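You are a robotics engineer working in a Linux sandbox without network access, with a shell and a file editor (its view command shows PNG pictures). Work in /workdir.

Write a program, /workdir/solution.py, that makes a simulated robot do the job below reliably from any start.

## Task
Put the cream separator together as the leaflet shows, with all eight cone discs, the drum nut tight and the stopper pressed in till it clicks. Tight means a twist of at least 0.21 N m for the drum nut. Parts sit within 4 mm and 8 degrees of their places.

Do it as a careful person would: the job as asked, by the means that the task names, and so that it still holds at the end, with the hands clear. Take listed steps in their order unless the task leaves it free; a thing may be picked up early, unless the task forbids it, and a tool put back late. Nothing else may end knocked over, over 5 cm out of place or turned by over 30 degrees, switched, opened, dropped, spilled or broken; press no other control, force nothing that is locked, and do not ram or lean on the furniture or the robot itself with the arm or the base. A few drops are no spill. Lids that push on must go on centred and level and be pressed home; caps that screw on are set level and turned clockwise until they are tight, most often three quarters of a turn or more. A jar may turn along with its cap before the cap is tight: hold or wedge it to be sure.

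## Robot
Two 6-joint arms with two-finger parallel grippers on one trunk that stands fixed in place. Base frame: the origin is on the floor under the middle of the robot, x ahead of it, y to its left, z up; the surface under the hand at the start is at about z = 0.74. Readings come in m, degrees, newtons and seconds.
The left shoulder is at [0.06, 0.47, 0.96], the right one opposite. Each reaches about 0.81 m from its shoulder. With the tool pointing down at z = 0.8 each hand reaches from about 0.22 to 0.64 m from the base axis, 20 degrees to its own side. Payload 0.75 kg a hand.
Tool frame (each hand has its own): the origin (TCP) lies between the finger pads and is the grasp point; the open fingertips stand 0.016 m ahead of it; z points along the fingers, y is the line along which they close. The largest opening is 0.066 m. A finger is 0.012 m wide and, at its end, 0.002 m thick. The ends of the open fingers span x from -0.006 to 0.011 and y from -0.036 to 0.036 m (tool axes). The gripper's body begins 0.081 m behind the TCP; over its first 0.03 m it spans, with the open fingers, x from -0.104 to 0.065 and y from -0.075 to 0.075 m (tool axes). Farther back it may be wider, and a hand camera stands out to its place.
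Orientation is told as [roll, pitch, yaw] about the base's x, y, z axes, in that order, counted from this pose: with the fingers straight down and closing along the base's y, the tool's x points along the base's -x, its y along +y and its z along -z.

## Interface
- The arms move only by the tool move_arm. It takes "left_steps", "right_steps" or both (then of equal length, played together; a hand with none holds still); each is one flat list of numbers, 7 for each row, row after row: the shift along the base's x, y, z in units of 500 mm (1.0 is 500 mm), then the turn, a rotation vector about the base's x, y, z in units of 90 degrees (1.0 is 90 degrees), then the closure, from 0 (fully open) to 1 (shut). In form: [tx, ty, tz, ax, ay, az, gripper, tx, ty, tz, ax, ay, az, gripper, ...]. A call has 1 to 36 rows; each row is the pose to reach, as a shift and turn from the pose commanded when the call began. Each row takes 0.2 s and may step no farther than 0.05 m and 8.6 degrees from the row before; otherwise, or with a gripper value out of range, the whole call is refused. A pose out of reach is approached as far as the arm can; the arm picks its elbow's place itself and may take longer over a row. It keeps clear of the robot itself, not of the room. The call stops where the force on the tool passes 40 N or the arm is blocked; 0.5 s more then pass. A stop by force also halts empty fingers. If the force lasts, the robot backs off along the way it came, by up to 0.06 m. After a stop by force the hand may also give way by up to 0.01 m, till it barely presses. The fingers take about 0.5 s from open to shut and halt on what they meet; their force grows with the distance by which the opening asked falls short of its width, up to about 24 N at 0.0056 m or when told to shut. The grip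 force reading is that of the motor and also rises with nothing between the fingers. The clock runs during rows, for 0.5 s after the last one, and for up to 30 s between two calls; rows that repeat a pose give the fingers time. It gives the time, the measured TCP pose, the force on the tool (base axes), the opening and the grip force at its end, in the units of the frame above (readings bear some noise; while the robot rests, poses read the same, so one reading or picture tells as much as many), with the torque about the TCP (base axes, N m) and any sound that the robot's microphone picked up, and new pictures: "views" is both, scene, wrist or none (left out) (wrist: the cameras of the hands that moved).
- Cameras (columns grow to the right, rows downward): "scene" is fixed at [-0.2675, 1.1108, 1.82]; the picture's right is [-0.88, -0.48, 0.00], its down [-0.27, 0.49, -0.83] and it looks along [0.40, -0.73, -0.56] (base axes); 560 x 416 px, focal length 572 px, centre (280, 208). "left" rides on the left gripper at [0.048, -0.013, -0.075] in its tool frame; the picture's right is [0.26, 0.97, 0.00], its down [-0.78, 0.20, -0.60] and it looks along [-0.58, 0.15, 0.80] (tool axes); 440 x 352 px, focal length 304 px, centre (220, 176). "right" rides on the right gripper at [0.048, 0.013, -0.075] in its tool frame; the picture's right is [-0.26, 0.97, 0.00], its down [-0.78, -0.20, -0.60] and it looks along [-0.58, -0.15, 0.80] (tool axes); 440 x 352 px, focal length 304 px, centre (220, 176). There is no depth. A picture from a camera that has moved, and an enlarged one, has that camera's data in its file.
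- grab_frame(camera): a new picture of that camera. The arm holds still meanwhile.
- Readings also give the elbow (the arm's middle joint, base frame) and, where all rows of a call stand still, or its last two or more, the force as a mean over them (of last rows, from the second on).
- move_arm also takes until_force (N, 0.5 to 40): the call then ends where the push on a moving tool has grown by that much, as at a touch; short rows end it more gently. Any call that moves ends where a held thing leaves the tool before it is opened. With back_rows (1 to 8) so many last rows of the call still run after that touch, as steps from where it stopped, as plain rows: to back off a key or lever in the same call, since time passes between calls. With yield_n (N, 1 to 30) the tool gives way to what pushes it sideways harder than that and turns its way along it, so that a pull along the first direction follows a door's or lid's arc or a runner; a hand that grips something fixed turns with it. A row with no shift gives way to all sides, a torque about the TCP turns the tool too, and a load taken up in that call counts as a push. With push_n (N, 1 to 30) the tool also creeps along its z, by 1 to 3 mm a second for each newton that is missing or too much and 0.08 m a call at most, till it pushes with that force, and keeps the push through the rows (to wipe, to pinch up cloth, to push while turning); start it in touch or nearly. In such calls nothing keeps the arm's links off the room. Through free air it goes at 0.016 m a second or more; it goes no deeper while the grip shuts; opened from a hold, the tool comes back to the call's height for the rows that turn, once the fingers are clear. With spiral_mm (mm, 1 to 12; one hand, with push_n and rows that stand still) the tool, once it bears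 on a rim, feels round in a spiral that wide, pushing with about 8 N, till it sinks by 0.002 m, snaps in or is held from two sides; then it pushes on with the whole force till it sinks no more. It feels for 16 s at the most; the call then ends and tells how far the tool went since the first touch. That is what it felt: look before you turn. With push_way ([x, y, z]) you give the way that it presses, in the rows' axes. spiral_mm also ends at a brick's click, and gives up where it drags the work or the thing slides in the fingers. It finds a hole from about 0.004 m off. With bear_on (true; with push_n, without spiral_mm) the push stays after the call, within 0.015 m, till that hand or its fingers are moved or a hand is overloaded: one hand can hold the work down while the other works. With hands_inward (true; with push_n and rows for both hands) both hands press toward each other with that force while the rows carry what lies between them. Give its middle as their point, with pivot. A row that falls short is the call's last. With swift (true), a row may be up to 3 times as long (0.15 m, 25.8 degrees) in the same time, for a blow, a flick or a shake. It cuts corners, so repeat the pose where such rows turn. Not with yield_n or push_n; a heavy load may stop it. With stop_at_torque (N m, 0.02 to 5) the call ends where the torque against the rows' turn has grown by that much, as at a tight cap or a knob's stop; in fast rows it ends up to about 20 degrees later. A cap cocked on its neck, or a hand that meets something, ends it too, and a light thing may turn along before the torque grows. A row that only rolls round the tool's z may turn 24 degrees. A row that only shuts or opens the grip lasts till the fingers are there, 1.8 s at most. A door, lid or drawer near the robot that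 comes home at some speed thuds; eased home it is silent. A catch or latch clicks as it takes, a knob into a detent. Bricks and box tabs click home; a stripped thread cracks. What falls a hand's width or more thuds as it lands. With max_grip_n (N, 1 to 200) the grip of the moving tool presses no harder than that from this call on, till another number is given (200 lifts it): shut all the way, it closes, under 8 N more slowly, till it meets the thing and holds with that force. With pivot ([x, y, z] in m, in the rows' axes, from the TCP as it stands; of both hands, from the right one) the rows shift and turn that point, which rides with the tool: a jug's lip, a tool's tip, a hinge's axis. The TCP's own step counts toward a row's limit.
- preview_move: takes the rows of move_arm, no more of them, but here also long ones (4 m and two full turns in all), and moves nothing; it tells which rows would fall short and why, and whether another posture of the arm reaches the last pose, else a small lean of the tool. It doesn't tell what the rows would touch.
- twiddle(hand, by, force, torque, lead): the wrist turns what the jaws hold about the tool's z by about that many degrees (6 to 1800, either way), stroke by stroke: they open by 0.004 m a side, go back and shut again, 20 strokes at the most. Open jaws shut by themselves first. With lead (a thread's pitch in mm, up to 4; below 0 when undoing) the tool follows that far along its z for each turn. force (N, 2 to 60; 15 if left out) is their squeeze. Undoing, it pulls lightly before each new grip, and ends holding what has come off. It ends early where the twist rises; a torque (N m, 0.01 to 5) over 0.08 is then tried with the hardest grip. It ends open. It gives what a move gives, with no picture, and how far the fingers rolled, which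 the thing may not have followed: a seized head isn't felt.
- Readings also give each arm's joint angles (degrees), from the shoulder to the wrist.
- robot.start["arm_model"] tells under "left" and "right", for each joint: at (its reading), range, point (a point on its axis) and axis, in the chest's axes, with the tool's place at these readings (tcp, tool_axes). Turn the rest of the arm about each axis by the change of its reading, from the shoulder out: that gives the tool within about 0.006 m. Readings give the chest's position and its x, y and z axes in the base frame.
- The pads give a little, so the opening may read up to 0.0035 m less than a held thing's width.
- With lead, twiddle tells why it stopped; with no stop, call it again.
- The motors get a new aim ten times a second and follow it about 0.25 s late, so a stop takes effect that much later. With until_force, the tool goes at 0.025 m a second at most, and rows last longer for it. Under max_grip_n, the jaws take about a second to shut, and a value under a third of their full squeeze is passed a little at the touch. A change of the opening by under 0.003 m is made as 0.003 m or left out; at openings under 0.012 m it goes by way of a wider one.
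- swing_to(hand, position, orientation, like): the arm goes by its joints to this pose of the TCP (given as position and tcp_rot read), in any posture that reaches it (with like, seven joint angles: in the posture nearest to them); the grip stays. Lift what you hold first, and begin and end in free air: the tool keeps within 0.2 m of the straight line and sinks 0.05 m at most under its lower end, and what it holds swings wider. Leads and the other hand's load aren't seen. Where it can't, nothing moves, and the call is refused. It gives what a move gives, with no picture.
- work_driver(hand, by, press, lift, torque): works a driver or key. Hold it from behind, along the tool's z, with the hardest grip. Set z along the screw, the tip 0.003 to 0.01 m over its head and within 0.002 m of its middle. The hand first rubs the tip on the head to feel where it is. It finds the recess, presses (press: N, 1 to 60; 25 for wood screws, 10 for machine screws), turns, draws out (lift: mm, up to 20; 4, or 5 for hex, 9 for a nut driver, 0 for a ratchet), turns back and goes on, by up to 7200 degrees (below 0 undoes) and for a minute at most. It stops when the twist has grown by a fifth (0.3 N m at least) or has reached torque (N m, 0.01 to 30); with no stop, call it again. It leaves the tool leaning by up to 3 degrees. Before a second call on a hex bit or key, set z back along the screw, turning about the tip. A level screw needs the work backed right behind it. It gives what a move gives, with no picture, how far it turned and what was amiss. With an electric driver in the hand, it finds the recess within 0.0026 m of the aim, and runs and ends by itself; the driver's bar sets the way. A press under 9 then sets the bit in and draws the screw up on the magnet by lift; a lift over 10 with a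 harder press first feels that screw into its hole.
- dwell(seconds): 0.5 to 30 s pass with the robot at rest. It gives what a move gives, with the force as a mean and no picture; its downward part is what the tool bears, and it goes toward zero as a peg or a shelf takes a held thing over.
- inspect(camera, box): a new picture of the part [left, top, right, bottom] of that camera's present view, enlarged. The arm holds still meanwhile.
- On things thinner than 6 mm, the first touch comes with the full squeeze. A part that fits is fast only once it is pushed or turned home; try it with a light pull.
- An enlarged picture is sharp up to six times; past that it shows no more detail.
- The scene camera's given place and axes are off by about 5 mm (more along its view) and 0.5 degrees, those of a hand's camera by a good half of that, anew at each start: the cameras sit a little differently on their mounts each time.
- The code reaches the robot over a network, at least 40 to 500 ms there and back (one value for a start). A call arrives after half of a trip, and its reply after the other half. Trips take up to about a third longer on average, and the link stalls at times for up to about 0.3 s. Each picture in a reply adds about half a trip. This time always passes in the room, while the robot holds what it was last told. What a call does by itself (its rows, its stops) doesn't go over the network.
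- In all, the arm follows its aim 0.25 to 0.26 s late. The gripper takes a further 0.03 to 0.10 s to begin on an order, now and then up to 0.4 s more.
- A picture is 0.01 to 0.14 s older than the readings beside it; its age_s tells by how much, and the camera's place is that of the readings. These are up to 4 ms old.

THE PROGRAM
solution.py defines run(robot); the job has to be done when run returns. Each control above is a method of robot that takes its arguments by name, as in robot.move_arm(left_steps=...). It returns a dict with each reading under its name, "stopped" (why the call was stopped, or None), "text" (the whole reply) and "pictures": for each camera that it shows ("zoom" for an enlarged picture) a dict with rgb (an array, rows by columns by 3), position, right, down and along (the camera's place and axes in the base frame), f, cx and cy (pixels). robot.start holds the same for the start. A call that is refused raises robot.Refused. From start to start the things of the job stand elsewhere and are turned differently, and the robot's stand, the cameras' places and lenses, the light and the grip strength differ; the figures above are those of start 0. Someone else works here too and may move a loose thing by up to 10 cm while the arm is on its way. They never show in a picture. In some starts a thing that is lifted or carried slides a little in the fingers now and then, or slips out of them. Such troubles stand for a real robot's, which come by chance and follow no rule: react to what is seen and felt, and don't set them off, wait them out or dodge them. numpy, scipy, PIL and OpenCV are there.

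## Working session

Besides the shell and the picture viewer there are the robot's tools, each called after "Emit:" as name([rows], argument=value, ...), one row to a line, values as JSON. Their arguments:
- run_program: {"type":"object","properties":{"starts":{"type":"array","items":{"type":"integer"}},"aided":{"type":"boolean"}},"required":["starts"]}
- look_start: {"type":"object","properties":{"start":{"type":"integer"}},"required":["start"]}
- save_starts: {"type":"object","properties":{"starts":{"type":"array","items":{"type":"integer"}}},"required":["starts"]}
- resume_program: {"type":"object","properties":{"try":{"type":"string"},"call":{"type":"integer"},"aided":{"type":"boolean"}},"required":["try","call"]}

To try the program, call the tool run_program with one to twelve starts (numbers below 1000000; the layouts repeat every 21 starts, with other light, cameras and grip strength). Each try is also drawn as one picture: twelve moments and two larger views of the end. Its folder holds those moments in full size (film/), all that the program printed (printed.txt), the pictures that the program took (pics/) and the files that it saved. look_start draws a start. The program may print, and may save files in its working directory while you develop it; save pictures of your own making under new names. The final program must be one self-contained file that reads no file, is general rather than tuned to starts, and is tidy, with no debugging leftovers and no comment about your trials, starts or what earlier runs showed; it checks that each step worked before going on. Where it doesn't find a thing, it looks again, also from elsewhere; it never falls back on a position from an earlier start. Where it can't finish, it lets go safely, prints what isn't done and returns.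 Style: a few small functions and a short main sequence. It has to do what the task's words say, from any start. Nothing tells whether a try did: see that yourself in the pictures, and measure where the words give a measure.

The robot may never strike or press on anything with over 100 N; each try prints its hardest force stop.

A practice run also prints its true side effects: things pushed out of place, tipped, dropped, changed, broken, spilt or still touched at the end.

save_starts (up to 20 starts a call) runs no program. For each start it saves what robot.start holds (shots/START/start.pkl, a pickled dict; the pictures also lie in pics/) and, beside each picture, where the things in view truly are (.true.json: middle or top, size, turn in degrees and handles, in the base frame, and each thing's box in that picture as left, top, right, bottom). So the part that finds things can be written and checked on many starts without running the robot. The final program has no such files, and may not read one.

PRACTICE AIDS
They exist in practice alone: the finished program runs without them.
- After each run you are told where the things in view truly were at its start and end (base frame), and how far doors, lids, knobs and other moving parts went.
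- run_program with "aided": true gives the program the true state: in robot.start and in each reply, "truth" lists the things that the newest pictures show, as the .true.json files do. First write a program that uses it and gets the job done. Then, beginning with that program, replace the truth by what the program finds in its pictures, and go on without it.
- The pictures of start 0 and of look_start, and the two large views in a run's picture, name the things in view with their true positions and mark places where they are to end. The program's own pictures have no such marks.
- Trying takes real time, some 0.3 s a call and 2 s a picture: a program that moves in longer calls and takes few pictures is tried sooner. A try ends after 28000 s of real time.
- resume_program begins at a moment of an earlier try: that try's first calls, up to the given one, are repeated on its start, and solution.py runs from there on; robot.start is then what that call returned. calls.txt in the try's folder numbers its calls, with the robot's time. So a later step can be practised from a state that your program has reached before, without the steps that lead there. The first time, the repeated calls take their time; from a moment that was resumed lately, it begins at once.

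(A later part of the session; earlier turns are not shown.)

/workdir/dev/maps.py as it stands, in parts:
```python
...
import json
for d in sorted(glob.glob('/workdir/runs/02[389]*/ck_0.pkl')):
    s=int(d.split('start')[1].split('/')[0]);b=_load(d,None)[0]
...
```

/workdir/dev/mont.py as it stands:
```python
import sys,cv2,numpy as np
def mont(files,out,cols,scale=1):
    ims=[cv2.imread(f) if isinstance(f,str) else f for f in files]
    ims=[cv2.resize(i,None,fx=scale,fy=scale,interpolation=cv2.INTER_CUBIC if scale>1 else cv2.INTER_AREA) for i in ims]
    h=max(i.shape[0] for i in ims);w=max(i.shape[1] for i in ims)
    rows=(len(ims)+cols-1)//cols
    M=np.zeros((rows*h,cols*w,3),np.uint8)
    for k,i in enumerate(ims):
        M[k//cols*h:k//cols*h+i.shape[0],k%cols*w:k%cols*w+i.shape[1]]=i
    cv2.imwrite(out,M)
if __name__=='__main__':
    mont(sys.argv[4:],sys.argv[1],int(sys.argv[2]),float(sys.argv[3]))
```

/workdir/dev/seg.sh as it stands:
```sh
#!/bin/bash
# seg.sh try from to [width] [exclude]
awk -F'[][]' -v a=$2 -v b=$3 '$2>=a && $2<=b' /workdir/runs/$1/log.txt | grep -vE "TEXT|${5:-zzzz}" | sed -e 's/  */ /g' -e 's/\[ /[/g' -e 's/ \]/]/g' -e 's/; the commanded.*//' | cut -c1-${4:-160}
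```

```bash
cd /workdir; echo S4; dev/seg.sh 037_start4 138 160 170; echo S0;  dev/seg.sh 037_start0 138 165 170; echo; for n in 0 1 2 4 5 6 7 8; do grep -E "MOVED.*sealing" runs/037_start$n/log.txt | cut -c1-150; done
```

```text
S4
[139] go right [11. 21. 104. 49. 65. -113.] err [2.6 -4.4 0.5] 11.3s
[140] look r free sup 0.34/520 ch [-1.5 -3.1 -0.3 -0.2 -0.5 -0.3] sealing ring rel [-3.7 -0.7 123.1] lean [4.9 -5.9] | base:0.12/979/6 hood:0.08/121/0 disc:0.49/278/0 dis
[140] truth [0.469, -0.246, 0.868] [0.863, 0.874] yaw 35.0 tilt 4 est [0.4665, -0.2498, 0.865] 123
[141] straight to z 148.8 err [0.6 1.6 -0.2] F [0.7, -0.1, 2.5] gap 19.9 
[143] settle [0.8 1.7 -0.2] -> [-0.4 0.6 -1.4] rot [-0.1 0.2 -0.2] calls 2 F [7.1, 0.7, -4.4]
[144] straight to z 138.8 err [0. -0.1 2.6] F [-8.2, -1.5, 6.6] gap 20.0 
[149] settle [0. 0. 2.7] -> [0.9 -0.1 2.1] rot [-0. -0.2 -0.1] calls 5 F [-8.6, -4.7, 18.3]
[150] look r free sup 0.32/282 ch [1.4 -1.4 -1.2 -0.5 -0.6 -0.4] sealing ring rel [-2.3 -2.2 121.9] lean [4.2 -5.5] | disc:0.45/261/0 disc:0.43/116/0 disc:0.48/270/1 disc
[150] truth [0.473, -0.25, 0.86] [0.858, 0.862] yaw 30.0 tilt 0 est [0.4679, -0.2512, 0.8639] 123
[154] STOPPED stopped in row 1 (right hand): the force on the tool passed its limit at 40 N (the readings are from after the stop)
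[154] TROUBLE the right arm stopped: stopped in row 1 (right hand): the force on the tool passed its limit at 40 N (the readings are from after the stop)
[157] grip 66.0 -> 65.8 0.0 moved [1.1 -0.3 1.8]
[158] go right [12. 16. 91. 19. 70. -95.] err [3.4 -1.4 5.6] 1.4s
[159] look r free sup 0.71/372 ch [0.1 -0.3 1.1 -0.6 -0.8 -0.] sealing ring rel [0.1 -0.3 119.1] lean [-0.8 0.6] | carr:0.48/290/0
[159] truth [0.473, -0.25, 0.86] [0.858, 0.863] yaw 30.0 tilt 1 est [0.4701, -0.2492, 0.8611] 123
[159] MOVED False sealing ring rel [0.1 -0.3 119.1] lean [-0.8 0.6] yaw 122 aside 0.4 over 1.7
[159] CHECKPOINT 2 462s
[159] STEP 2 disc carrier
[159] MOVE disc carrier [0.594, -0.034, 0.74] right cost 1.6 tilt 38 side 1 az 24 300 to drum base [0.47, -0.249]
[160] grip 66.0 -> 65.8 0.0 moved [0.3 -0. 0.6]
S0
[141] settle [0.3 -1.4 3.7] -> [1.7 -1.6 3.3] rot [0.1 -0.4 -0.3] calls 5 F [-13.9, -14.1, 26.8]
[142] look r free sup 0.40/285 ch [-0.5 -1.1 -0. -0. 0.1 0.2] sealing ring rel [-1.8 0.1 121.9] lean [4. -3.3] | hous:0.45/367/1 disc:0.49/217/5 disc:0.43/266/1 disc:0.44
[142] truth [0.472, -0.25, 0.86] [0.858, 0.862] yaw 20.0 tilt 0 est [0.4728, -0.251, 0.8639] 109
[147] settle [2.4 -0.1 4.] -> [1.5 -0.2 4.2] rot [0.3 -0.4 -0.1] calls 5 F [-5.0, -2.7, 11.1]
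[148] grip 0.0 -> 2.9 24.5 moved [-3.7 1.2 -1.6]
[149] straight to z 151.4 err [-2.9 -0.3 -8.3] F [-0.3, -0.5, 2.9] gap 2.5 foot 129.0
[150] look r held BAD sup 0.09/156 ch [0. 0. 0. 0. 0. 0.] sealing ring rel [-3.2 -0.6 129.2] lean [-0.3 -18.9] | hous:0.44/418/1 base:0.18/361/6
[150] truth [0.473, -0.25, 0.862] [0.855, 0.869] yaw 19.0 tilt 7 est [0.4713, -0.2523, 0.871] 108
[151] straight to z 142.1 err [-3.3 0. -1.] F [-11.1, -6.0, 4.4] gap 2.8 foot 127.8
[154] settle [-3.5 0.1 -0.9] -> [-3.3 0.9 -1.7] rot [0. 0.6 0.8] calls 3 F [-25.6, -10.4, 6.0]
[155] straight to z 146.4 err [-2.8 1.4 -5.6] F [-21.9, -12.4, -5.2] gap 2.8 foot 127.4
[158] settle [-3. 1.3 -5.7] -> [-2.1 1.1 -2.9] rot [-0.8 0.3 0.8] calls 3 F [-18.3, -10.1, -13.4]
[159] straight to z 146.4 err [8.3 7.7 18.2] F [-7.6, 1.3, -3.6] gap 2.5 foot 153.2
[162] settle [8.9 7.9 18.5] -> [-4.8 -3.1 -5.2] rot [-0.3 0.7 -0.] calls 3 F [-18.7, 1.4, 7.6]
[164] grip 12.8 -> 12.8 0.1 moved [12.4 -13.3 -0.5]

[127]  MOVED True sealing ring rel [ -1.6   1.6 121.6] lean [ 5.  -3.4] yaw 109 aside 2.2 over 7.3
[168]  MOVED True sealing ring rel [ -1.    0.6 116.1] lean [-0.2 -1.5] yaw 106 aside 1.1 over -1.0
[132]  MOVED True sealing ring rel [ -0.9   0.1 118. ] lean [0.1 0.5] yaw 119 aside 1.1 over 0.4
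[202]  MOVED True sealing ring rel [  1.5  -0.5 117.5] lean [0.1 0.2] yaw 69 aside 2.0 over -0.3
[136]  MOVED True sealing ring rel [ -2.1   2.4 123.4] lean [ 5.4 -6.1] yaw 123 aside 3.2 over 10.4
[159]  MOVED False sealing ring rel [  0.1  -0.3 119.1] lean [-0.8  0.6] yaw 122 aside 0.4 over 1.7
[137]  MOVED True sealing ring rel [  1.    0.  117.1] lean [ 0.2 -0.1] yaw -22 aside 1.6 over -0.7
[414]  MOVED True sealing ring rel [  0.2   0.2 118.1] lean [0.3 0.7] yaw 111 aside 0.7 over 0.6
[197]  MOVED True sealing ring rel [ -0.3   0.7 118.6] lean [ 0.9 -0.4] yaw 12 aside 1.1 over 1.2
[119]  MOVED True sealing ring rel [  0.5  -0.1 118.5] lean [ 0.6 -0. ] yaw 176 aside 1.2 over 0.9
```

```bash
cd /workdir; echo S6; grep -E "MOVE|STEP [01] " runs/037_start6/log.txt | head -16 | cut -c1-170; dev/seg.sh 037_start6 150 200 150 "truth"
```

```text
S6
[46] STEP 0 drum base
[46]  MOVE stopper [0.566, -0.382, 0.744] right cost 6.3 tilt -30 side 1 az 300 204 to mark [0.587, -0.103]
[178]  MOVED True stopper rel [  94.8 -238.4    4.5] lean [ -3.9 -10.2] yaw -1 aside 281.6 over -15.8
[180]  MOVE stopper [0.566, -0.383, 0.744] right cost 5.5 tilt -48 side 1 az 72 180 to mark [0.617, -0.044]
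[340]  MOVED True stopper rel [ -49.5 -222.9    4.6] lean [18.  11.6] yaw -2 aside 378.0 over -14.7
[342]  MOVE drum base [0.323, -0.099, 0.74] right cost 0.4 tilt 10 side 1 az 348 96 to housing [0.471, -0.144]
[377]  MOVED True drum base rel [  0.4  -1.  111.4] lean [-0.1  0.6] yaw 100 aside 1.4 over 1.5
[377] STEP 1 sealing ring
[377]  MOVE sealing ring [0.332, -0.217, 0.751] right cost 2.6 tilt 20 side 1 az 336 84 to drum base [0.471, -0.145]
[414]  MOVED True sealing ring rel [  0.2   0.2 118.1] lean [0.3 0.7] yaw 111 aside 0.7 over 0.6
[414]  MOVE disc carrier [0.563, -0.039, 0.74] left cost 7.6 tilt 45 side 1 az 300 36 to mark [0.44, 0.09]
[446]  MOVED True disc carrier rel [-29.9 234.    0.7] lean [-0.2 -0.2] yaw 94 aside 1.2 over 0.8
[446]  MOVE disc carrier [0.441, 0.09, 0.741] right cost 1.6 tilt 30 side 1 az 48 12 to drum base [0.471, -0.145]
[483]  MOVED True disc carrier rel [  1.3   0.1 119. ] lean [-0.5  1.3] yaw 58 aside 1.0 over 1.7
[483]  MOVE cone disc [0.247, 0.011, 0.762] right cost 2.6 tilt 10 side 1 az 180 0 to drum base [0.471, -0.145]
[526]  MOVED True cone disc rel [ -0.3   0.1 125. ] lean [0.3 0.2] yaw -180 aside 0.7 over 3.1
[150] look r held sup 0.76/136 ch [0.8 -0.5 -0.4 0.6 0.3 0.] stopper rel [97.8 -233.2 32.9] lean [0.2 -1.2] | 
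[151] straight to z 127.6 err [-4. 0.4 -4.5] F [13.5, 0.9, 4.3] gap 22.5 foot 32.5
[152] look r held sup 0.82/124 ch [6.8 0.6 4.7 -1.1 4.4 1.1] stopper rel [86.2 -230.9 31.8] lean [2.2 -4.] | 
[158] settle [-9.3 4.6 0.] -> [0.1 0.9 0.6] rot [0.2 -0. -0.3] calls 6 F [3.8, 0.1, -0.1]
[160] settle [0.1 0.9 0.] -> [0.9 -0.7 -0.9] rot [-0.1 -0.3 -0.2] calls 2 F [9.3, 0.7, -0.4]
[161] straight to z 111.8 err [2.1 3.8 7.4] F [-7.1, 0.7, 15.9] gap 21.6 foot 27.0
[163] settle [3.5 5.6 0.] -> [-1.7 6.5 -1.3] rot [0.3 0.4 0.4] calls 2 F [-3.0, 3.6, 14.2]
[164] straight to z 105.9 err [1.8 1.6 5.] F [9.8, 3.9, 20.1] gap 19.3 foot 18.6
[166] settle [2.6 1.3 0.] -> [0.8 -0.3 -0.2] rot [-0.4 -0.1 0.1] calls 2 F [9.2, 4.6, 18.5]
[167] straight to z 98.7 err [-0.4 -4.1 3.1] F [8.1, 2.4, 21.3] gap 17.0 foot 9.5
[169] settle [-0.4 -4. 0.] -> [-0. -3.5 -0.1] rot [0.6 0. -0.8] calls 2 F [-1.5, 1.1, 22.2]
[170] straight to z 93.0 err [-3.5 -8.8 -19.6] F [-2.3, 0.5, 4.6] gap 16.8 foot -19.0
[172] look r held BAD sup 0.34/104 ch [-0. -0. 0. 0. -0. 0.] stopper rel [90.4 -247.4 -19.8] lean [1.3 1.5] | 
[174] grip 26.8 -> 26.9 0.0 moved [-0.5 -2.5 -1.1]
[176] grip 66.0 -> 65.8 0.1 moved [0.5 -0.5 1.4]
[177] go right [2. 38. 59. 17. 88. 75.] err [0.5 -4.9 -0.1] 0.8s
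[178] look r free sup 0.48/241 ch [0.3 -1.3 -0.2 10.2 -3.9 -0.] stopper rel [94.8 -238.4 4.5] lean [-3.9 -10.2] | bowl:0.45/144/1 cham:0.49/563/2
[178] MOVED True stopper rel [94.8 -238.4 4.5] lean [-3.9 -10.2] yaw -1 aside 281.6 over -15.8
[179] go right [29. 54. 45. 35. 61. 115.] err [-1.5 1.5 2.2] 1.4s
[180] look r free sup 0.61/655 ch [15.7 -18.6 0.2 -0.1 0.1 -1.8] disc carrier rel [123.6 105.7 0.3] lean [0. 0.1] | 
[180] MOVE stopper [0.566, -0.383, 0.744] right cost 5.5 tilt -48 side 1 az 72 180 to mark [0.617, -0.044]
[181] grip 66.0 -> 65.8 0.0 moved [0.3 1.5 0.2]
[183] go right [20. 53. 48. -32. 102. -49.] err [-3. -0.6 -4.4] 3.8s
[184] look r free sup 0.59/300 ch [-0.3 -0.7 -0.5 -0.4 0.4 0.5] stopper rel [94.7 -239.5 4.] lean [-3.4 -9.7] | 
[185] straight to z 119.3 err [-0.3 -0.4 -0.3] F [-18.8, -7.1, 0.9] gap 39.8 
[185] settle [-0.4 -0.4 -0.3] -> [-0.4 -0.4 -0.3] rot [-0. 0.3 0.2] calls 0 F [-18.8, -7.1, 0.9]
[186] straight to z 97.3 err [0.9 -0.8 0.8] F [2.6, 2.3, 3.4] gap 39.8 
[188] settle [0.9 -0.8 0.8] -> [0.6 -0.5 0.9] rot [-0.1 0.2 -0.1] calls 2 F [-9.3, -2.8, 1.1]
[189] look r free sup 0.48/328 ch [0.1 -1.2 -1. -0.1 -0. -0.] stopper rel [94.8 -240.7 3.] lean [-3.4 -9.6] | 
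[192] settle [1.2 0.6 2.] -> [-0.8 -0.6 0.3] rot [-0.3 0.5 -0.1] calls 3 F [-11.4, -3.2, 1.9]
[193] grip 0.0 -> 22.5 25.7 moved [-0. -0. -0.2]
[195] look r held sup 0.81/158 ch [10.9 -0.6 7.3 0.3 8.3 0.1] stopper rel [88.8 -254. 56.1] lean [-0.7 -1.6] | 
[196] go right [46. 69. 12. -32. 72. -130.] err [1.6 -3.2 0.7] 4.0s
[197] look r held sup 0.88/145 ch [2.3 0.1 1.9 -0. 1.8 0.] stopper rel [148. 94.8 80.] lean [-2. 0.] | 
[198] straight to z 154.4 err [-5.8 -3.8 -6.3] F [-6.8, -7.6, -2.2] gap 22.5 foot 55.6
[200] settle [-6. -4.2 0.] -> [-6.4 -4.1 -3.] rot [-0.1 0.2 -0.1] calls 2 F [3.2, 3.5, -1.7]
```

```bash
cd /workdir; echo S4; dev/seg.sh 037_start4 724 740 170 "settle|zz"; dev/seg.sh 037_start4 1466 1482 170 "settle"; dev/seg.sh 037_start4 1508 1523 170 "settle";  dev/seg.sh 037_start4 1552 1568 170 "settle"; grep -E "^ *(1480|1521|730)[ :]" runs/037_start4/calls.txt | cut -c1-300; for n in 0 1 2 4 5 6 7 8; do grep -m1 "grip 0.0" runs/037_start$n/log.txt; done
```

```text
S4
[729] grip 0.0 -> 36.2 32.4 moved [0.1 0.4 -0.]
[730] STOPPED stopped in row 4 (right hand): the held thing left the tool
[730] TROUBLE the right arm stopped: stopped in row 4 (right hand): the held thing left the tool
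[732] grip 10.0 -> 10.0 0.0 moved [0.1 0.2 -0.5]
[734] grip 66.0 -> 66.0 0.1 moved [0.8 0.9 5.9]
[737] go left [-50. 26. 85. -0. 57. -3.] err [5.3 2. 2.2] 4.5s
[738] look l free sup 0.67/640 ch [1.3 2.7 -0.5 -0.2 0.1 0.] drum hood rel [-47.7 302. -1.8] lean [0.1 0.2] | 
[738] truth [0.425, 0.052, 0.777] [0.74, 0.815] yaw 153.0 tilt 0 est [0.422, 0.0538, 0.7757] -11
[738] MOVED False drum hood rel [-47.7 302. -1.8] lean [0.1 0.2] yaw -12 aside 305.8 over -123.7
[738] MOVE drum hood [0.422, 0.054, 0.738] right cost 0.6 tilt 20 side 1 az 60 24 to drum base [0.47, -0.248]
[739] grip 66.0 -> 66.0 0.0 moved [-1.2 0.4 -1.]
[1471] look r free sup 0.60/338 ch [-0.1 -0. -0. 0.1 -0.2 0.2] bowl rel [138.6 -448.8 1.] lean [-0.2 -0.3] | 
[1477] grip 0.0 -> 5.2 33.4 moved [1. -0.8 0.6]
[1479] look r held sup 0.58/448 ch [-2.4 -14.1 11.6 8.5 -0.2 1.4] bowl rel [123.3 -455.3 9.] lean [7.9 2.2] | 
[1480] STOPPED stopped in row 7 (right hand): the held thing left the tool
[1480] TROUBLE the right arm stopped: stopped in row 7 (right hand): the held thing left the tool
[1482] grip 10.0 -> 10.0 0.2 moved [0. 0. 0.]
[1512] look r free sup 0.55/346 ch [-0.1 0. 0.1 -0. -0.1 0.5] bowl rel [44.9 -469.4 1.3] lean [-0.3 -0.] | 
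[1518] grip 0.0 -> 4.6 32.8 moved [1.3 -0. 0.8]
[1520] look r held BAD sup 0.38/270 ch [0. 0. 0. 0. 0. 0.] bowl rel [43.4 -468.8 20.] lean [0.1 -0.2] | 
[1521] STOPPED stopped in row 6 (right hand): the held thing left the tool
[1521] TROUBLE the right arm stopped: stopped in row 6 (right hand): the held thing left the tool
[1523] grip 10.0 -> 10.0 0.1 moved [-0. -0. -0.1]
[1554] look r free sup 0.56/342 ch [-0.2 0.4 0.2 -0. 0.1 -0.4] bowl rel [-7.9 -525.2 1.6] lean [-0.7 0.2] | 
[1558] grip 0.0 -> 3.6 33.3 moved [1.1 1.1 1.1]
[1560] look r held BAD sup 0.29/289 ch [0. 0. 0. 0. 0. 0.] bowl rel [-8.1 -521. 20.2] lean [-0.5 -0.1] | 
[1562] go right [19. 11. 69. -2. 98. 27.] err [-2.4 2.5 1.] 4.3s
[1563] look r held BAD sup 0.45/289 ch [0. 0. 0. 0. 0. 0.] bowl rel [-3.7 2. 276.1] lean [0.1 -0.1] | 
[1564] straight to z 337.8 err [0. -0.1 7.4] F [11.4, 4.0, 7.0] gap 2.6 foot 265.4
[1566] straight to z 337.3 err [0.3 -1.6 -0.5] F [-1.7, -1.6, 3.9] gap 3.5 foot 255.4
[1567] look r held sup 0.58/405 ch [-7.4 -5. 0.5 1.1 0.6 5.1] bowl rel [6.3 -8.6 254.8] lean [1. 0.9] | 
730 1199.2 s move_arm
1480 2354.8 s move_arm
1521 2425.5 s move_arm
[61]   grip 0.0 -> 13.1 24.2 moved [-0.3  0.2  0.2]
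[57]   grip 0.0 -> 13.0 32.8 moved [ 0.1 -0.6 -0.4]
[57]   grip 0.0 -> 22.2 32.9 moved [-0.6  0.3  0.1]
[61]   grip 0.0 -> 13.0 33.2 moved [0.6 0.5 0.4]
[63]   grip 0.0 -> 12.9 29.8 moved [-0.   0.1 -0. ]
[61]   grip 0.0 -> 22.5 26.0 moved [-0.6  0.2  0.4]
[68]   grip 0.0 -> 22.4 26.6 moved [ 0.5 -0.3 -0.3]
[54]   grip 0.0 -> 12.7 32.7 moved [-0.1 -0.3 -0.5]
```

```bash
cd /workdir; python3 dev/mont.py dev/m.png 3 0.5 runs/037_start4/look_1479.jpg runs/037_start4/look_1520.jpg runs/037_start4/look_1560.jpg runs/037_start4/look_1563.jpg runs/037_start7/look_1296.jpg runs/037_start1/look_1425.jpg; for n in 0 1 5 7 8; do echo "-- $n"; awk '/STEP 18/,/STEP 19/' runs/037_start$n/log.txt | grep -E "MOVE|look|grip 0.0" | sed -e 's/  */ /g' | cut -c1-140; done
```

```text
-- 0
[1773] MOVE bowl [0.645, -0.623, 0.74] right cost 0.3 tilt 10 side -1 az 312 0 to float chamber [0.472, -0.252]
[1776] look r free sup 0.59/292 ch [-1.5 0.3 0.1 -0.1 -0.1 -0.1] bowl rel [ 170. -372.6 -0.2] lean [-0. -0.3] | 
[1789] look r free sup 0.58/245 ch [ 0.3 0.1 0. -0.1 0.1 0.1] bowl rel [ 170.3 -372.5 -0.2] lean [ 0.1 -0.2] | 
[1790] grip 0.0 -> 4.8 24.0 moved [0.7 0.2 0.8]
[1792] look r held BAD sup 0.42/193 ch [0. 0. 0. 0. 0. 0.] bowl rel [ 171.1 -371.9 18.2] lean [ 0.5 -0.4] | 
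[1794] look r held sup 0.51/220 ch [ 1.1 -12. 13. 5.4 -3.2 -3.5] bowl rel [ 7.5 -29.5 257.2] lean [-3.8 6.9] | 
[1796] look r held sup 0.72/234 ch [ 0.9 -1.1 -1.6 1.6 2.6 2. ] bowl rel [ -0.9 -4.7 256.9] lean [3.1 2. ] | 
[1805] look r held sup 0.71/234 ch [ 0.3 0.6 -1.8 -0.2 0.5 0.2] bowl rel [ -2.6 -2.3 246.9] lean [ 0.5 -0.3] | 
[1811] look r free sup 0.67/662 ch [-0.5 -0.4 0.3 0.3 0.3 -0. ] bowl rel [ -2.1 -2.1 246.6] lean [ 0.3 -0.3] | 
[1811] MOVED True bowl rel [ -2.1 -2.1 246.6] lean [ 0.3 -0.3] yaw 48 aside 0.7 over 0.7
-- 1
[1411] MOVE bowl [0.645, -0.796, 0.739] right cost 0.4 tilt 10 side -1 az 264 348 to float chamber [0.526, -0.305]
[1414] look r free sup 0.57/220 ch [-0. 1.2 0.2 -0.2 0.1 0. ] bowl rel [ 120.5 -490.3 -0.5] lean [ 0.2 -0. ] | 
[1422] look r free sup 0.68/202 ch [-0.5 -0.1 -0.2 0.1 0.4 -0.3] bowl rel [ 120. -490.5 -0.7] lean [ 0.6 -0.1] | 
[1423] grip 0.0 -> 3.9 32.7 moved [3.8 1.9 0.8]
[1425] look r held BAD sup 0.55/154 ch [0. 0. 0. 0. 0. 0.] bowl rel [ 121.1 -488.7 17.7] lean [ 1.1 -0.4] | 
[1427] look r held sup 0.57/245 ch [ -3.2 -14. 17.2 9.5 0.7 2.3] bowl rel [ -0.1 -20.7 254.6] lean [3. 8.7] | 
[1429] look r held sup 0.51/241 ch [ 0.4 -0.3 0. 0.1 0.4 0.3] bowl rel [ 1.4 -0.8 252.3] lean [0.5 0.3] | 
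[1433] look r held sup 0.53/237 ch [-0.1 0.1 -1.8 -0.8 -0.8 -1.2] bowl rel [ 1.4 -1.8 246.2] lean [-1. -0.5] | 
[1439] look r free sup 0.75/665 ch [-0.4 -0.7 0.3 0.2 0.4 -0. ] bowl rel [ 1.5 -2.2 246.6] lean [ 0.4 -0.2] | 
[1439] MOVED True bowl rel [ 1.5 -2.2 246.6] lean [ 0.4 -0.2] yaw 80 aside 0.9 over 0.7
-- 5
[1234] MOVE bowl [0.798, -0.648, 0.74] right cost 3.9 tilt -48 side -1 az 192 276 to float chamber [0.52, -0.198]
[1238] look r free sup 0.83/256 ch [-2.3 0.5 0.2 0.2 0. 0. ] bowl rel [ 273.8 -449. 0.7] lean [ 0.1 -0.3] | 
[1247] look r free sup 0.59/148 ch [-2.1 2.1 0.1 0.2 -0.2 0.1] bowl rel [ 271.6 -446.9 0.8] lean [-0. -0.5] | 
[1253] grip 0.0 -> 6.3 29.4 moved [ 1. -1.8 1.4]
[1255] look r held sup 0.43/92 ch [-0.7 -0.3 -0.9 -1.4 0.2 -0.6] bowl rel [ 268.6 -449.1 17.5] lean [0.2 0.9] | 
[1257] look r held sup 0.43/120 ch [-6.5 -8.2 5.5 3.4 -0.6 4.7] bowl rel [-16.4 -6. 266.4] lean [5.8 1.9] | peg:0.48/157/0 peg:0.34/144/0
[1265] look r held sup 0.47/124 ch [ 0.7 -0.9 -0.6 1. -0.8 -0.5] bowl rel [ -2.8 0.8 257.8] lean [0.1 0.8] | peg:0.45/163/0 peg:0.38/167/0
[1269] look r held sup 0.46/123 ch [ 0.5 -1.7 0.1 -0.3 1.5 1.3] bowl rel [ -2.3 4.4 256.3] lean [ 0.3 -2.5] | peg:0.47/162/0 peg:0.39/167/0
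[1271] look r held sup 0.51/119 ch [-0.4 -3.5 0.5 1.1 1.1 2. ] bowl rel [ -6.1 -1.4 254.6] lean [ 2.7 -0. ] | peg:0.43/168/0 peg:0.41/171/0
[1281] look r held sup 0.66/111 ch [-0.1 -2.4 1.6 0.4 1.4 1.6] bowl rel [ -1.9 2. 255.4] lean [ 0.5 -2.4] | peg:0.49/176/0 peg:0.44/162/0
[1283] look r held sup 0.58/120 ch [ 2.5 3.4 -2.3 -1.4 0.8 -1.5] bowl rel [ 0.1 0. 258.8] lean [-1.5 -0.5] | peg:0.46/179/0 peg:0.43/180/0
[1292] look r held sup 0.56/119 ch [-0.9 -2.5 2.4 0. 1.9 2.1] bowl rel [ -1.1 4.3 256.3] lean [ 0.8 -3.1] | peg:0.49/176/0 peg:0.40/178/0 pe
[1294] look r held sup 0.55/120 ch [ 1.4 2.3 -1.5 -0.5 0. -1.3] bowl rel [ -1.7 -2.2 256.4] lean [-0.4 0.8] | peg:0.28/113/0 peg:0.39/186/0
[1304] look r held sup 0.49/123 ch [ 0.3 0.6 -1. 0.1 -0.6 -0.6] bowl rel [ -1.1 2.7 252. ] lean [-0.7 -0.5] | peg:0.41/185/0
[1306] look r held sup 0.59/127 ch [-0.8 -1.8 0.7 1.6 -0.7 0.3] bowl rel [ -2. -0.6 250.7] lean [1.2 1.5] | peg:0.42/185/0
[1316] look r held sup 0.58/111 ch [ 0.2 0.4 -0.7 -0.6 0.4 0.2] bowl rel [ -1.1 1.8 252.3] lean [-0.7 -1.7] | peg:0.50/182/0 peg:0.30/105/0 
[1318] look r held sup 0.56/123 ch [ 0.6 0.8 -0.5 -0.1 -0.2 -0.5] bowl rel [ -2.1 -0. 252.1] lean [-0.2 0.4] | peg:0.43/185/0
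[1327] look r held sup 0.57/119 ch [-1.8 -2.9 2.3 0.5 0.7 2. ] bowl rel [ -2.6 3.8 249.5] lean [ 1.3 -1.8] | peg:0.43/183/0
[1329] look r held sup 0.59/111 ch [-1.3 -2.3 1.8 1. -0.1 0.9] bowl rel [ -4.1 2.6 248.6] lean [1.9 0.2] | peg:0.32/144/0 peg:0.42/187/0
[1340] look r held sup 0.69/100 ch [-0.7 -1.7 1.2 0.4 0.1 0.8] bowl rel [ -4.7 3. 248.2] lean [ 0.5 -1. ] | peg:0.35/184/0 peg:0.42/189/0
[1346] look r free sup 0.60/589 ch [ 0.8 0.7 0.3 -0.2 0.1 -0. ] bowl rel [ -1.3 1.9 246.6] lean [0.1 0.2] | peg:0.48/146/0 peg:0.45/145/0 pe
[1346] MOVED True bowl rel [ -1.3 1.9 246.6] lean [0.1 0.2] yaw 79 aside 1.1 over 0.5
-- 7
[1279] MOVE bowl [0.646, -0.686, 0.739] right cost 0.3 tilt 10 side -1 az 300 0 to float chamber [0.471, -0.255]
[1282] look r free sup 0.62/224 ch [-1.4 0.7 0. -0. 0. 0. ] bowl rel [ 173.9 -431.1 -1. ] lean [ 0.2 -0.6] | 
[1288] look r free sup 0.53/225 ch [-0.6 -0.1 0.1 0.1 0.3 0.4] bowl rel [ 173.3 -431.2 -0.9] lean [ 0.5 -0.6] | 
[1294] grip 0.0 -> 5.0 27.4 moved [0.6 0.1 0.4]
[1296] look r held BAD sup 0.11/137 ch [0. 0. 0. 0. 0. 0.] bowl rel [ 172.4 -425.8 19.8] lean [ 1. -1.1] | 
[1298] look r held sup 0.50/130 ch [ 3. -12.1 14.2 5.1 -2. -3.5] bowl rel [ -4.3 -18.4 258. ] lean [-2.4 5.9] | 
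[1300] look r held sup 0.73/133 ch [ 1.5 -3.1 0.8 2.9 2.1 1. ] bowl rel [ 0.7 -6.1 256.3] lean [2.2 2.8] | 
[1308] look r held sup 0.77/129 ch [ 0.2 0.2 -1.6 0.2 0.4 0.2] bowl rel [ 1.3 -1.2 247.9] lean [ 0.2 -0.3] | 
[1314] look r free sup 0.67/658 ch [ 0.7 -0.2 0.4 0.2 0.5 0. ] bowl rel [ 1.4 -1.5 246.7] lean [ 0.5 -0.2] | 
[1314] MOVED True bowl rel [ 1.4 -1.5 246.7] lean [ 0.5 -0.2] yaw 59 aside 0.7 over 0.8
-- 8
[1206] MOVE bowl [0.674, -0.663, 0.74] right cost 0.3 tilt 10 side -1 az 288 0 to float chamber [0.474, -0.151]
[1209] look r free sup 0.63/216 ch [-0.5 1.5 -0.1 0. 0.1 0. ] bowl rel [ 201.2 -511.6 -0.2] lean [ 0.2 -0.4] | 
[1215] look r free sup 0.62/218 ch [-0.7 -0.4 -0. -0.1 0.3 0.2] bowl rel [ 200.5 -512. -0.3] lean [ 0.5 -0.3] | 
[1217] grip 0.0 -> 3.8 32.5 moved [ 0.9 -2.1 0.8]
[1219] look r held sup 0.55/134 ch [ 2.9 -10.4 12.4 4.7 -1.8 -3.3] bowl rel [ 188.3 -512.3 3.6] lean [5.3 2.8] | 
[1221] look r held sup 0.72/125 ch [ 2. -4.5 0.6 3.2 2.1 0.7] bowl rel [ -0.5 -8. 267.1] lean [3. 3.8] | 
[1223] look r held sup 0.80/125 ch [-0.1 -0.7 -0.5 0.4 -0.3 -0.4] bowl rel [ 1.5 -0.7 256.4] lean [-0.5 0.5] | 
[1227] look r held sup 0.80/125 ch [ 0.3 0.3 -1. -0.2 0.1 -0.2] bowl rel [ 1.8 -0.7 248.1] lean [-0.3 -0.2] | 
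[1233] look r free sup 0.77/687 ch [-0.1 0.3 0.2 -0. 0.2 0. ] bowl rel [ 2. -0.5 246.5] lean [0.2 0. ] | 
[1233] MOVED True bowl rel [ 2. -0.5 246.5] lean [0.2 0. ] yaw 74 aside 0.3 over 0.4
```

View /workdir/dev/m.png

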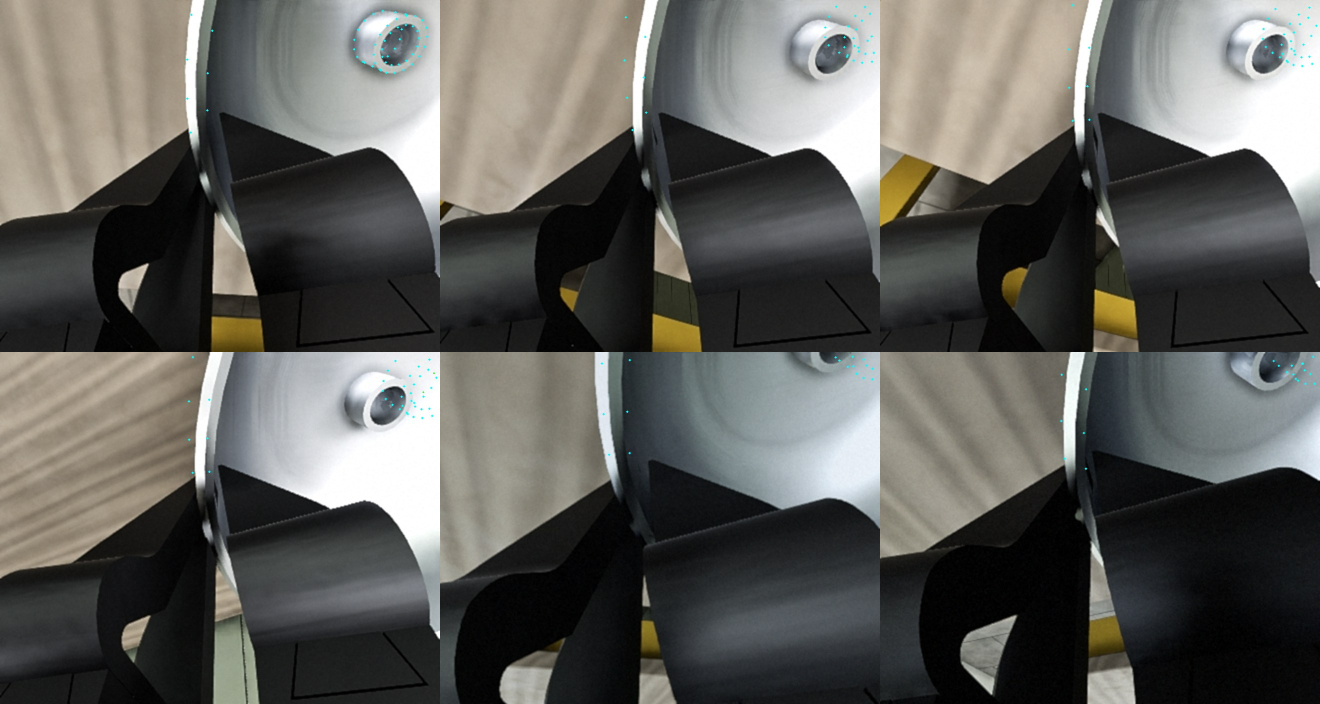

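```bash
cd /workdir; grep -ci thud runs/037_start*/log.txt; grep -E "MOVE.*hood" runs/037_start4/log.txt | cut -c1-140; grep -E "TEXT" runs/037_start4/log.txt | tail -12 | cut -c1-260; echo; grep -E "MOVE|STEP 1[4-9]" runs/037_start6/log.txt | tail -22 | grep -v MOVED | cut -c1-150; dev/seg.sh 037_start6 1478 1500 150 "settle"
```

```text
runs/037_start0/log.txt:0
runs/037_start1/log.txt:0
runs/037_start2/log.txt:0
runs/037_start4/log.txt:0
runs/037_start5/log.txt:0
runs/037_start6/log.txt:0
runs/037_start7/log.txt:0
runs/037_start8/log.txt:0
[681]  MOVE drum hood [0.578, 0.195, 0.739] left cost 3.9 tilt 10 side 1 az 336 324 to mark [0.42, 0.05]
[710]  MOVED True drum hood rel [-49.1 299.2  -1.3] lean [-0.   0.2] yaw -12 aside 1.2 over -1.2
[710]  MOVE drum hood [0.421, 0.051, 0.739] right cost 0.6 tilt 20 side 1 az 48 24 to drum base [0.47, -0.248]
[738]  MOVED False drum hood rel [-47.7 302.   -1.8] lean [0.1 0.2] yaw -12 aside 305.8 over -123.7
[738]  MOVE drum hood [0.422, 0.054, 0.738] right cost 0.6 tilt 20 side 1 az 60 24 to drum base [0.47, -0.248]
[792]  MOVED True drum hood rel [  1.5   0.3 122.1] lean [-0.5 -0. ] yaw -49 aside 1.4 over 0.4
[1] TEXT 
[154] TEXT stops so far: 1, the hardest at 40 N | stopped in row 1 (right hand): the force on the tool passed its limit at 40 N (the readings are from after the stop); the commanded pose is now the measured one
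[155] TEXT stops so far: 1, the hardest at 40 N
[730] TEXT stops so far: 1, the hardest at 40 N | stopped in row 4 (right hand): the held thing left the tool; the commanded pose is now the measured one
[1480] TEXT stops so far: 1, the hardest at 40 N | stopped in row 7 (right hand): the held thing left the tool; the commanded pose is now the measured one
[1521] TEXT stops so far: 1, the hardest at 40 N | stopped in row 6 (right hand): the held thing left the tool; the commanded pose is now the measured one
[1638] TEXT heard: snap | stops so far: 1, the hardest at 40 N

[1389] STEP 14 skim milk spout
[1389]  MOVE float [0.584, 0.088, 0.74] left cost 5.5 tilt 20 side 1 az 324 240 to mark [0.28, -0.09]
[1425]  MOVE skim milk spout [0.274, -0.386, 0.74] right cost 0.5 tilt 0 side 1 az 276 108 to housing [0.47, -0.144]
[1473] STEP 15 cream spout
[1473]  MOVE cream spout [0.448, -0.327, 0.74] right cost 4.1 tilt -20 side -1 az 192 156 to skim milk spout [0.472, -0.143]
[1535]  MOVE cream spout [0.449, -0.327, 0.739] right cost 5.0 tilt -20 side -1 az 192 156 to skim milk spout [0.472, -0.144]
[1593]  MOVE cream spout [0.45, -0.328, 0.739] right cost 5.0 tilt -30 side 1 az 324 288 to skim milk spout [0.472, -0.144]
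[1628]  MOVE cream spout [0.45, -0.328, 0.739] right cost 5.3 tilt 38 side 1 az 228 192 to mark [0.32, -0.75]
[1663]  MOVE cream spout [0.452, -0.328, 0.739] right cost 3.3 tilt -30 side 1 az 336 288 to skim milk spout [0.472, -0.144]
[1700]  MOVE cream spout [0.452, -0.327, 0.739] right cost 5.2 tilt 30 side 1 az 240 204 to mark [0.32, -0.75]
[1728]  MOVE cream spout [0.32, -0.75, 0.741] right cost 0.4 tilt 0 side -1 az 12 0 to skim milk spout [0.472, -0.144]
[1766] STEP 16 float chamber
[1478] straight to z 50.9 err [3.6 -1.2 0.6] F [2.9, 0.6, 4.1] gap 23.2 
[1480] straight to z 31.7 err [1.1 -0. 0.5] F [2.9, 1.1, 3.8] gap 23.2 
[1483] look r free sup 0.82/420 ch [0.6 -0.4 -0. -0.3 0. -0.] cream spout rel [-22.4 -182.7 -0.4] lean [-0.1 0.4] | 
[1483] truth [0.449, -0.359, 0.756] [0.74, 0.773] yaw -89.0 tilt 0 est [0.4479, -0.327, 0.7559] -88
[1489] grip 0.0 -> 7.1 26.1 moved [-0.6 0.1 -0.2]
[1491] look r held sup 0.74/328 ch [-1.1 0.7 -3.4 -3.4 0.1 0.2] cream spout rel [-26.8 -185.1 24.] lean [-0.2 3.4] | 
[1491] truth [0.443, -0.36, 0.782] [0.761, 0.803] yaw -91.0 tilt 3 est [0.4435, -0.3285, 0.7803] -89
[1491] TROUBLE the right arm has no clear way
[1493] look r held sup 0.68/344 ch [1.8 -1.3 3.4 3.6 7.1 0.5] cream spout rel [-25.1 -181.7 44.] lean [-6.1 -1.9] | 
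[1493] truth [0.443, -0.358, 0.805] [0.784, 0.825] yaw -91.0 tilt 3 est [0.4435, -0.3266, 0.8003] -88
[1494] go right [29. 24. 114. -11. 30. -153.] err [0.2 2. 0.3] 0.9s
[1495] look r held sup 0.70/328 ch [0.5 0.2 -0.4 -0.2 0.9 -0.2] cream spout rel [-21.5 -180.6 22.3] lean [-1.2 -0.3] | 
[1495] truth [0.448, -0.357, 0.784] [0.756, 0.811] yaw -91.0 tilt 7 est [0.4486, -0.325, 0.7786] -88
[1496] straight to z 34.5 err [-0.1 0.3 1.2] F [-6.6, -3.8, 2.9] gap 7.1 foot 4.6
[1497] look r held sup 0.73/328 ch [-0.2 -0.2 -0. 0.4 -0.5 0.] cream spout rel [-22.9 -182.3 4.5] lean [0.3 -0.6] | 
[1497] truth [0.447, -0.359, 0.766] [0.738, 0.795] yaw -91.0 tilt 8 est [0.4476, -0.3268, 0.7608] -88
```

```bash
cd /workdir; for n in 0 4 1 5 8 7; do echo "-- $n"; awk '/MOVE sealing.*to drum base/{c++} c==1' runs/037_start$n/log.txt | awk '{print} /MOVED/{exit}' | awk '/MOVE sealing/{print} /look . held/{h++} h>=3' | grep -vE "TEXT|  go |grip 66" | sed -e 's/  */ /g' -e 's/sealing ring//' -e 's/|.*//' -e 's/\[ /[/g' -e 's/ \]/]/g' | cut -c1-135; done
```

```text
-- 0
[85] MOVE  [0.33, -0.301, 0.752] right cost 3.1 tilt 20 side 1 az 348 96 to drum base [0.474, -0.251]
[112] look r held sup 0.51/392 ch [0.2 -0.1 0.6 -0.6 0.5 0.4]  rel [-0.4 1.1 146.8] lean [2.6 -19.2] 
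[112] truth [0.471, -0.252, 0.889] [0.872, 0.906] yaw 19.0 tilt 21 est [0.4738, -0.2505, 0.8887] 109
[113] straight to z 160.7 err [-0. -1.4 -0.8] F [2.5, -0.3, 2.1] gap 3.7 foot 145.8
[116] settle [-0.1 -1.4 -0.8] -> [0.9 0.3 -1.6] rot [0.3 -0.1 -0.3] calls 3 F [1.9, 0.3, 2.4]
[117] straight to z 147.4 err [0.5 0. 0.9] F [1.3, -0.3, 4.0] gap 3.7 foot 134.4
[117] settle [0.5 0. 0.9] -> [0.5 0. 0.9] rot [0.1 0. -0.1] calls 0 F [1.3, -0.3, 4.0]
[118] straight to z 147.4 err [-1.9 4.6 -0.5] F [4.6, 4.0, 2.5] gap 3.7 foot 133.1
[121] settle [-1.9 4.6 -0.4] -> [-2.2 3. 0.4] rot [0.5 0.2 0.3] calls 3 F [-0.1, 6.8, 3.0]
[123] grip 13.8 -> 13.7 0.0 moved [-1.6 0.4 0.6]
[127] look r free sup 0.69/432 ch [-1.6 1.4 3.6 3.4 5. -0.2]  rel [-1.6 1.6 121.6] lean [5. -3.4] 
[127] truth [0.472, -0.249, 0.864] [0.856, 0.872] yaw 21.0 tilt 7 est [0.473, -0.2496, 0.8636] 109
[127] MOVED True  rel [-1.6 1.6 121.6] lean [5. -3.4] yaw 109 aside 2.2 over 7.3
-- 4
[89] MOVE  [0.328, -0.333, 0.751] right cost 3.2 tilt 20 side 1 az 336 96 to drum base [0.47, -0.249]
[122] look r held sup 0.49/488 ch [-0.1 -0.1 0.2 -0.1 -0. -0.1]  rel [-0. 0.5 147.] lean [1.9 -19.6] 
[122] truth [0.472, -0.251, 0.889] [0.87, 0.908] yaw 32.0 tilt 21 est [0.47, -0.2487, 0.8888] 125
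[123] straight to z 160.2 err [0.3 -0.8 -1.4] F [1.5, -1.2, 3.3] gap 3.8 foot 145.6
[124] settle [0.4 -0.7 -1.4] -> [-0.3 0.4 -0.9] rot [0.4 0.1 -0.1] calls 1 F [0.4, -0.3, 2.3]
[125] straight to z 146.8 err [0.8 0.5 0.9] F [1.1, -0.3, 3.7] gap 3.8 foot 134.5
[126] settle [0.8 0.6 1.] -> [-0. 0.5 -0.7] rot [0.2 -0.2 0.3] calls 1 F [3.3, -0.3, 4.0]
[127] straight to z 146.8 err [-2.1 4.3 0.1] F [9.1, 4.0, -4.3] gap 3.8 foot 133.6
[130] settle [-2.2 4.3 0.1] -> [-1.3 2.6 0.5] rot [-0.1 -0.2 0.2] calls 3 F [4.3, 8.3, -5.8]
[132] grip 13.8 -> 13.9 0.0 moved [3.6 -11.9 -0.8]
[136] look r free sup 0.71/424 ch [-1.6 2.1 5.4 6.1 5.4 0.]  rel [-2.1 2.4 123.4] lean [5.4 -6.1] 
[136] truth [0.471, -0.248, 0.866] [0.858, 0.873] yaw 37.0 tilt 9 est [0.4681, -0.2467, 0.8654] 124
[136] MOVED True  rel [-2.1 2.4 123.4] lean [5.4 -6.1] yaw 123 aside 3.2 over 10.4
-- 1
[81] MOVE  [0.332, -0.405, 0.751] right cost 3.1 tilt 20 side 1 az 336 96 to drum base [0.525, -0.305]
[115] look r held sup 0.50/416 ch [0.9 0.1 2.3 -0.3 -0.7 1.]  rel [0.6 -0. 144.2] lean [2.2 -19.8] 
[115] truth [0.522, -0.304, 0.888] [0.872, 0.904] yaw 25.0 tilt 20 est [0.5255, -0.3054, 0.8861] 120
[116] straight to z 163.3 err [1.4 -1. -0.9] F [1.1, -0.4, 3.4] gap 3.9 foot 143.3
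[119] settle [1.4 -1. -0.9] -> [0.4 0.3 -0.3] rot [0.6 0. 0.] calls 3 F [-1.7, -0.6, 1.9]
[120] straight to z 152.7 err [1.8 -1.3 1.] F [1.4, -0.5, 4.2] gap 3.9 foot 134.9
[122] settle [2. -1.3 0.9] -> [-0.5 0.2 -0.6] rot [0.3 0.2 0.2] calls 2 F [-3.8, -0.4, 1.8]
[123] straight to z 152.7 err [-2.7 4.6 -0.8] F [-3.3, 3.3, 0.6] gap 3.9 foot 132.5
[126] settle [-2.9 4.7 -0.8] -> [-0.6 3. 0.5] rot [1.1 0.1 0.1] calls 3 F [-3.9, 4.1, 0.9]
[128] grip 13.9 -> 13.9 0.2 moved [2.4 -8.7 -1.2]
[132] look r free sup 0.69/396 ch [-1.2 -0.1 0. -0.5 0.1 0.]  rel [-0.9 0.1 118.] lean [0.1 0.5] 
[132] truth [0.522, -0.3, 0.86] [0.858, 0.862] yaw 25.0 tilt 0 est [0.5242, -0.3047, 0.86] 119
[132] MOVED True  rel [-0.9 0.1 118.] lean [0.1 0.5] yaw 119 aside 1.1 over 0.4
-- 5
[89] MOVE  [0.314, -0.268, 0.752] right cost 2.5 tilt 20 side 1 az 348 324 to drum base [0.522, -0.199]
[119] look r held sup 0.53/416 ch [0. -0.1 0.2 -0.1 -0.3 0.1]  rel [-1.6 -1. 144.9] lean [-15.9 12.1] 
[119] truth [0.521, -0.2, 0.888] [0.871, 0.904] yaw -109.0 tilt 20 est [0.5198, -0.1998, 0.8868] -23
[120] straight to z 159.9 err [0.7 2.5 1.7] F [-10.6, -9.3, -0.6] gap 4.0 foot 146.5
[123] settle [0.7 2.6 1.7] -> [0. 0. -0.6] rot [-0.1 0.1 -0.7] calls 3 F [-10.8, -10.5, 0.9]
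[124] straight to z 148.5 err [0.2 1.1 1.7] F [1.5, 2.3, 3.4] gap 4.0 foot 134.9
[127] settle [0.2 1.2 1.7] -> [-0.5 -0.1 -0.9] rot [-0.1 0.1 0.4] calls 3 F [-10.6, -9.2, -0.6]
[128] straight to z 148.5 err [2.4 -1.1 0.] F [-2.3, -4.0, 0.9] gap 4.0 foot 133.6
[131] settle [2.4 -1.1 0.] -> [1.3 -0.9 0.7] rot [-0.4 0.2 -0.2] calls 3 F [-8.9, -12.9, -0.1]
[133] grip 14.0 -> 13.9 0.1 moved [-5.3 7.1 -1.4]
[137] look r free sup 0.81/304 ch [1.5 0.2 -0.9 0.1 0.2 -0.]  rel [1. 0. 117.1] lean [0.2 -0.1] 
[137] truth [0.524, -0.2, 0.86] [0.858, 0.862] yaw -108.0 tilt 0 est [0.523, -0.199, 0.8591] -23
[137] MOVED True  rel [1. 0. 117.1] lean [0.2 -0.1] yaw -22 aside 1.6 over -0.7
-- 8
[79] MOVE  [0.271, -0.215, 0.752] right cost 2.9 tilt 20 side -1 az 192 12 to drum base [0.472, -0.15]
[104] look r held sup 0.47/360 ch [0.2 -0.1 0.2 0.1 0.4 0.]  rel [-1.5 0.3 147.4] lean [-19. -4.4] 
[104] truth [0.47, -0.15, 0.889] [0.873, 0.905] yaw 90.0 tilt 20 est [0.471, -0.15, 0.8893] 176
[105] straight to z 162.2 err [-0.4 -0.9 -0.9] F [-8.2, -5.6, 0.6] gap 3.1 foot 146.6
[108] settle [-0.5 -0.9 -0.9] -> [1.1 -1.1 0.1] rot [-0.2 0.2 -1.4] calls 3 F [-1.6, -4.3, 1.4]
[109] straight to z 148.3 err [0.1 0.3 -0.4] F [1.1, 1.2, 3.7] gap 3.1 foot 133.3
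[109] settle [0.1 0.4 -0.4] -> [0.1 0.4 -0.4] rot [0.3 0. -0.4] calls 0 F [1.1, 1.2, 3.7]
[110] straight to z 148.3 err [1.9 1.2 0.1] F [14.2, 11.8, -7.6] gap 3.2 foot 133.9
[113] settle [1.9 1.3 0.1] -> [0.6 0.2 2.5] rot [1. -0.6 0.6] calls 3 F [12.4, 9.6, -1.8]
[115] grip 13.2 -> 13.3 0.0 moved [0.5 0.7 0.6]
[119] look r free sup 0.76/392 ch [0.9 0.1 0.5 0. 0.6 0.]  rel [0.5 -0.1 118.5] lean [0.6 -0.] 
[119] truth [0.474, -0.15, 0.86] [0.858, 0.862] yaw 90.0 tilt 0 est [0.4734, -0.15, 0.8605] 176
[119] MOVED True  rel [0.5 -0.1 118.5] lean [0.6 -0.] yaw 176 aside 1.2 over 0.9
-- 7
[160] MOVE  [0.296, -0.331, 0.752] right cost 2.9 tilt 20 side 1 az 324 336 to drum base [0.471, -0.255]
[179] look r held sup 0.49/328 ch [0.1 0.1 0.3 -0.4 0.5 0.2]  rel [0.1 -0.6 146.8] lean [-17.7 7.5] 
[179] truth [0.472, -0.25, 0.889] [0.871, 0.907] yaw -95.0 tilt 21 est [0.4703, -0.2549, 0.8887] 12
[180] straight to z 160.5 err [0.2 1.3 1.2] F [-7.3, -6.4, 1.7] gap 4.2 foot 147.8
[183] settle [0.3 1.3 1.2] -> [-0.8 -1.8 -0.7] rot [-0.6 0.2 -0.9] calls 3 F [-5.2, -4.4, 0.6]
[184] straight to z 147.2 err [1.8 1. 1.] F [0.5, 2.2, 3.6] gap 4.2 foot 134.3
[187] settle [1.8 1. 1.] -> [0.3 -0.8 0.6] rot [-0.4 -0.6 -0.4] calls 3 F [-1.8, -2.7, 2.0]
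[188] straight to z 147.2 err [1.6 -2. 0.7] F [9.3, 7.0, -3.7] gap 4.2 foot 134.1
[191] settle [1.7 -2. 0.8] -> [1.1 -0.8 0.9] rot [0.1 -0. 0.3] calls 3 F [8.0, 2.8, -3.3]
[193] grip 14.2 -> 14.2 0.1 moved [-3.9 3.7 -1.5]
[197] look r free sup 0.78/244 ch [-0. 1. 0.6 0.4 0.9 -0.]  rel [-0.3 0.7 118.6] lean [0.9 -0.4] 
[197] truth [0.473, -0.25, 0.86] [0.858, 0.862] yaw -90.0 tilt 0 est [0.4706, -0.2538, 0.8606] 12
[197] MOVED True  rel [-0.3 0.7 118.6] lean [0.9 -0.4] yaw 12 aside 1.1 over 1.2
```

```bash
cd /workdir; cat dev/ld.py; ls -d runs/*/ck_0.pkl | sed -e 's/runs\///' -e 's/\/ck_0.pkl//' | tr '\n' ' '; ls shots | tr '\n' ' '
```

```text
import glob,os,sys
os.chdir('/tmp')
src=''.join(open(f).read() for f in sorted(glob.glob('/workdir/src/*.py')))+'\nDRAW=False;LAST=0;RESUME=None\n'+open('/workdir/dev/wrap.py').read().replace("_L=open('log.txt','w')","_L=sys.stdout")
exec(src,globals())
def ld(run,name): return _load(glob.glob(f'/workdir/runs/{run}*/{name}.pkl')[0],None)
010_start0 016_start0 023_start3 023_start4 028_start23 028_start26 028_start27 028_start28 028_start29 028_start31 028_start32 029_start33 029_start34 029_start35 029_start36 029_start37 029_start38 029_start39 029_start40 035_start0 035_start2 035_start29 035_start4 036_start0 036_start2 036_start4 037_start0 037_start1 037_start2 037_start4 037_start5 037_start6 037_start7 037_start8 0 1 10 11 12 13 14 15 16 17 18 19 2 3 4 5 6 7 8 9 
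```

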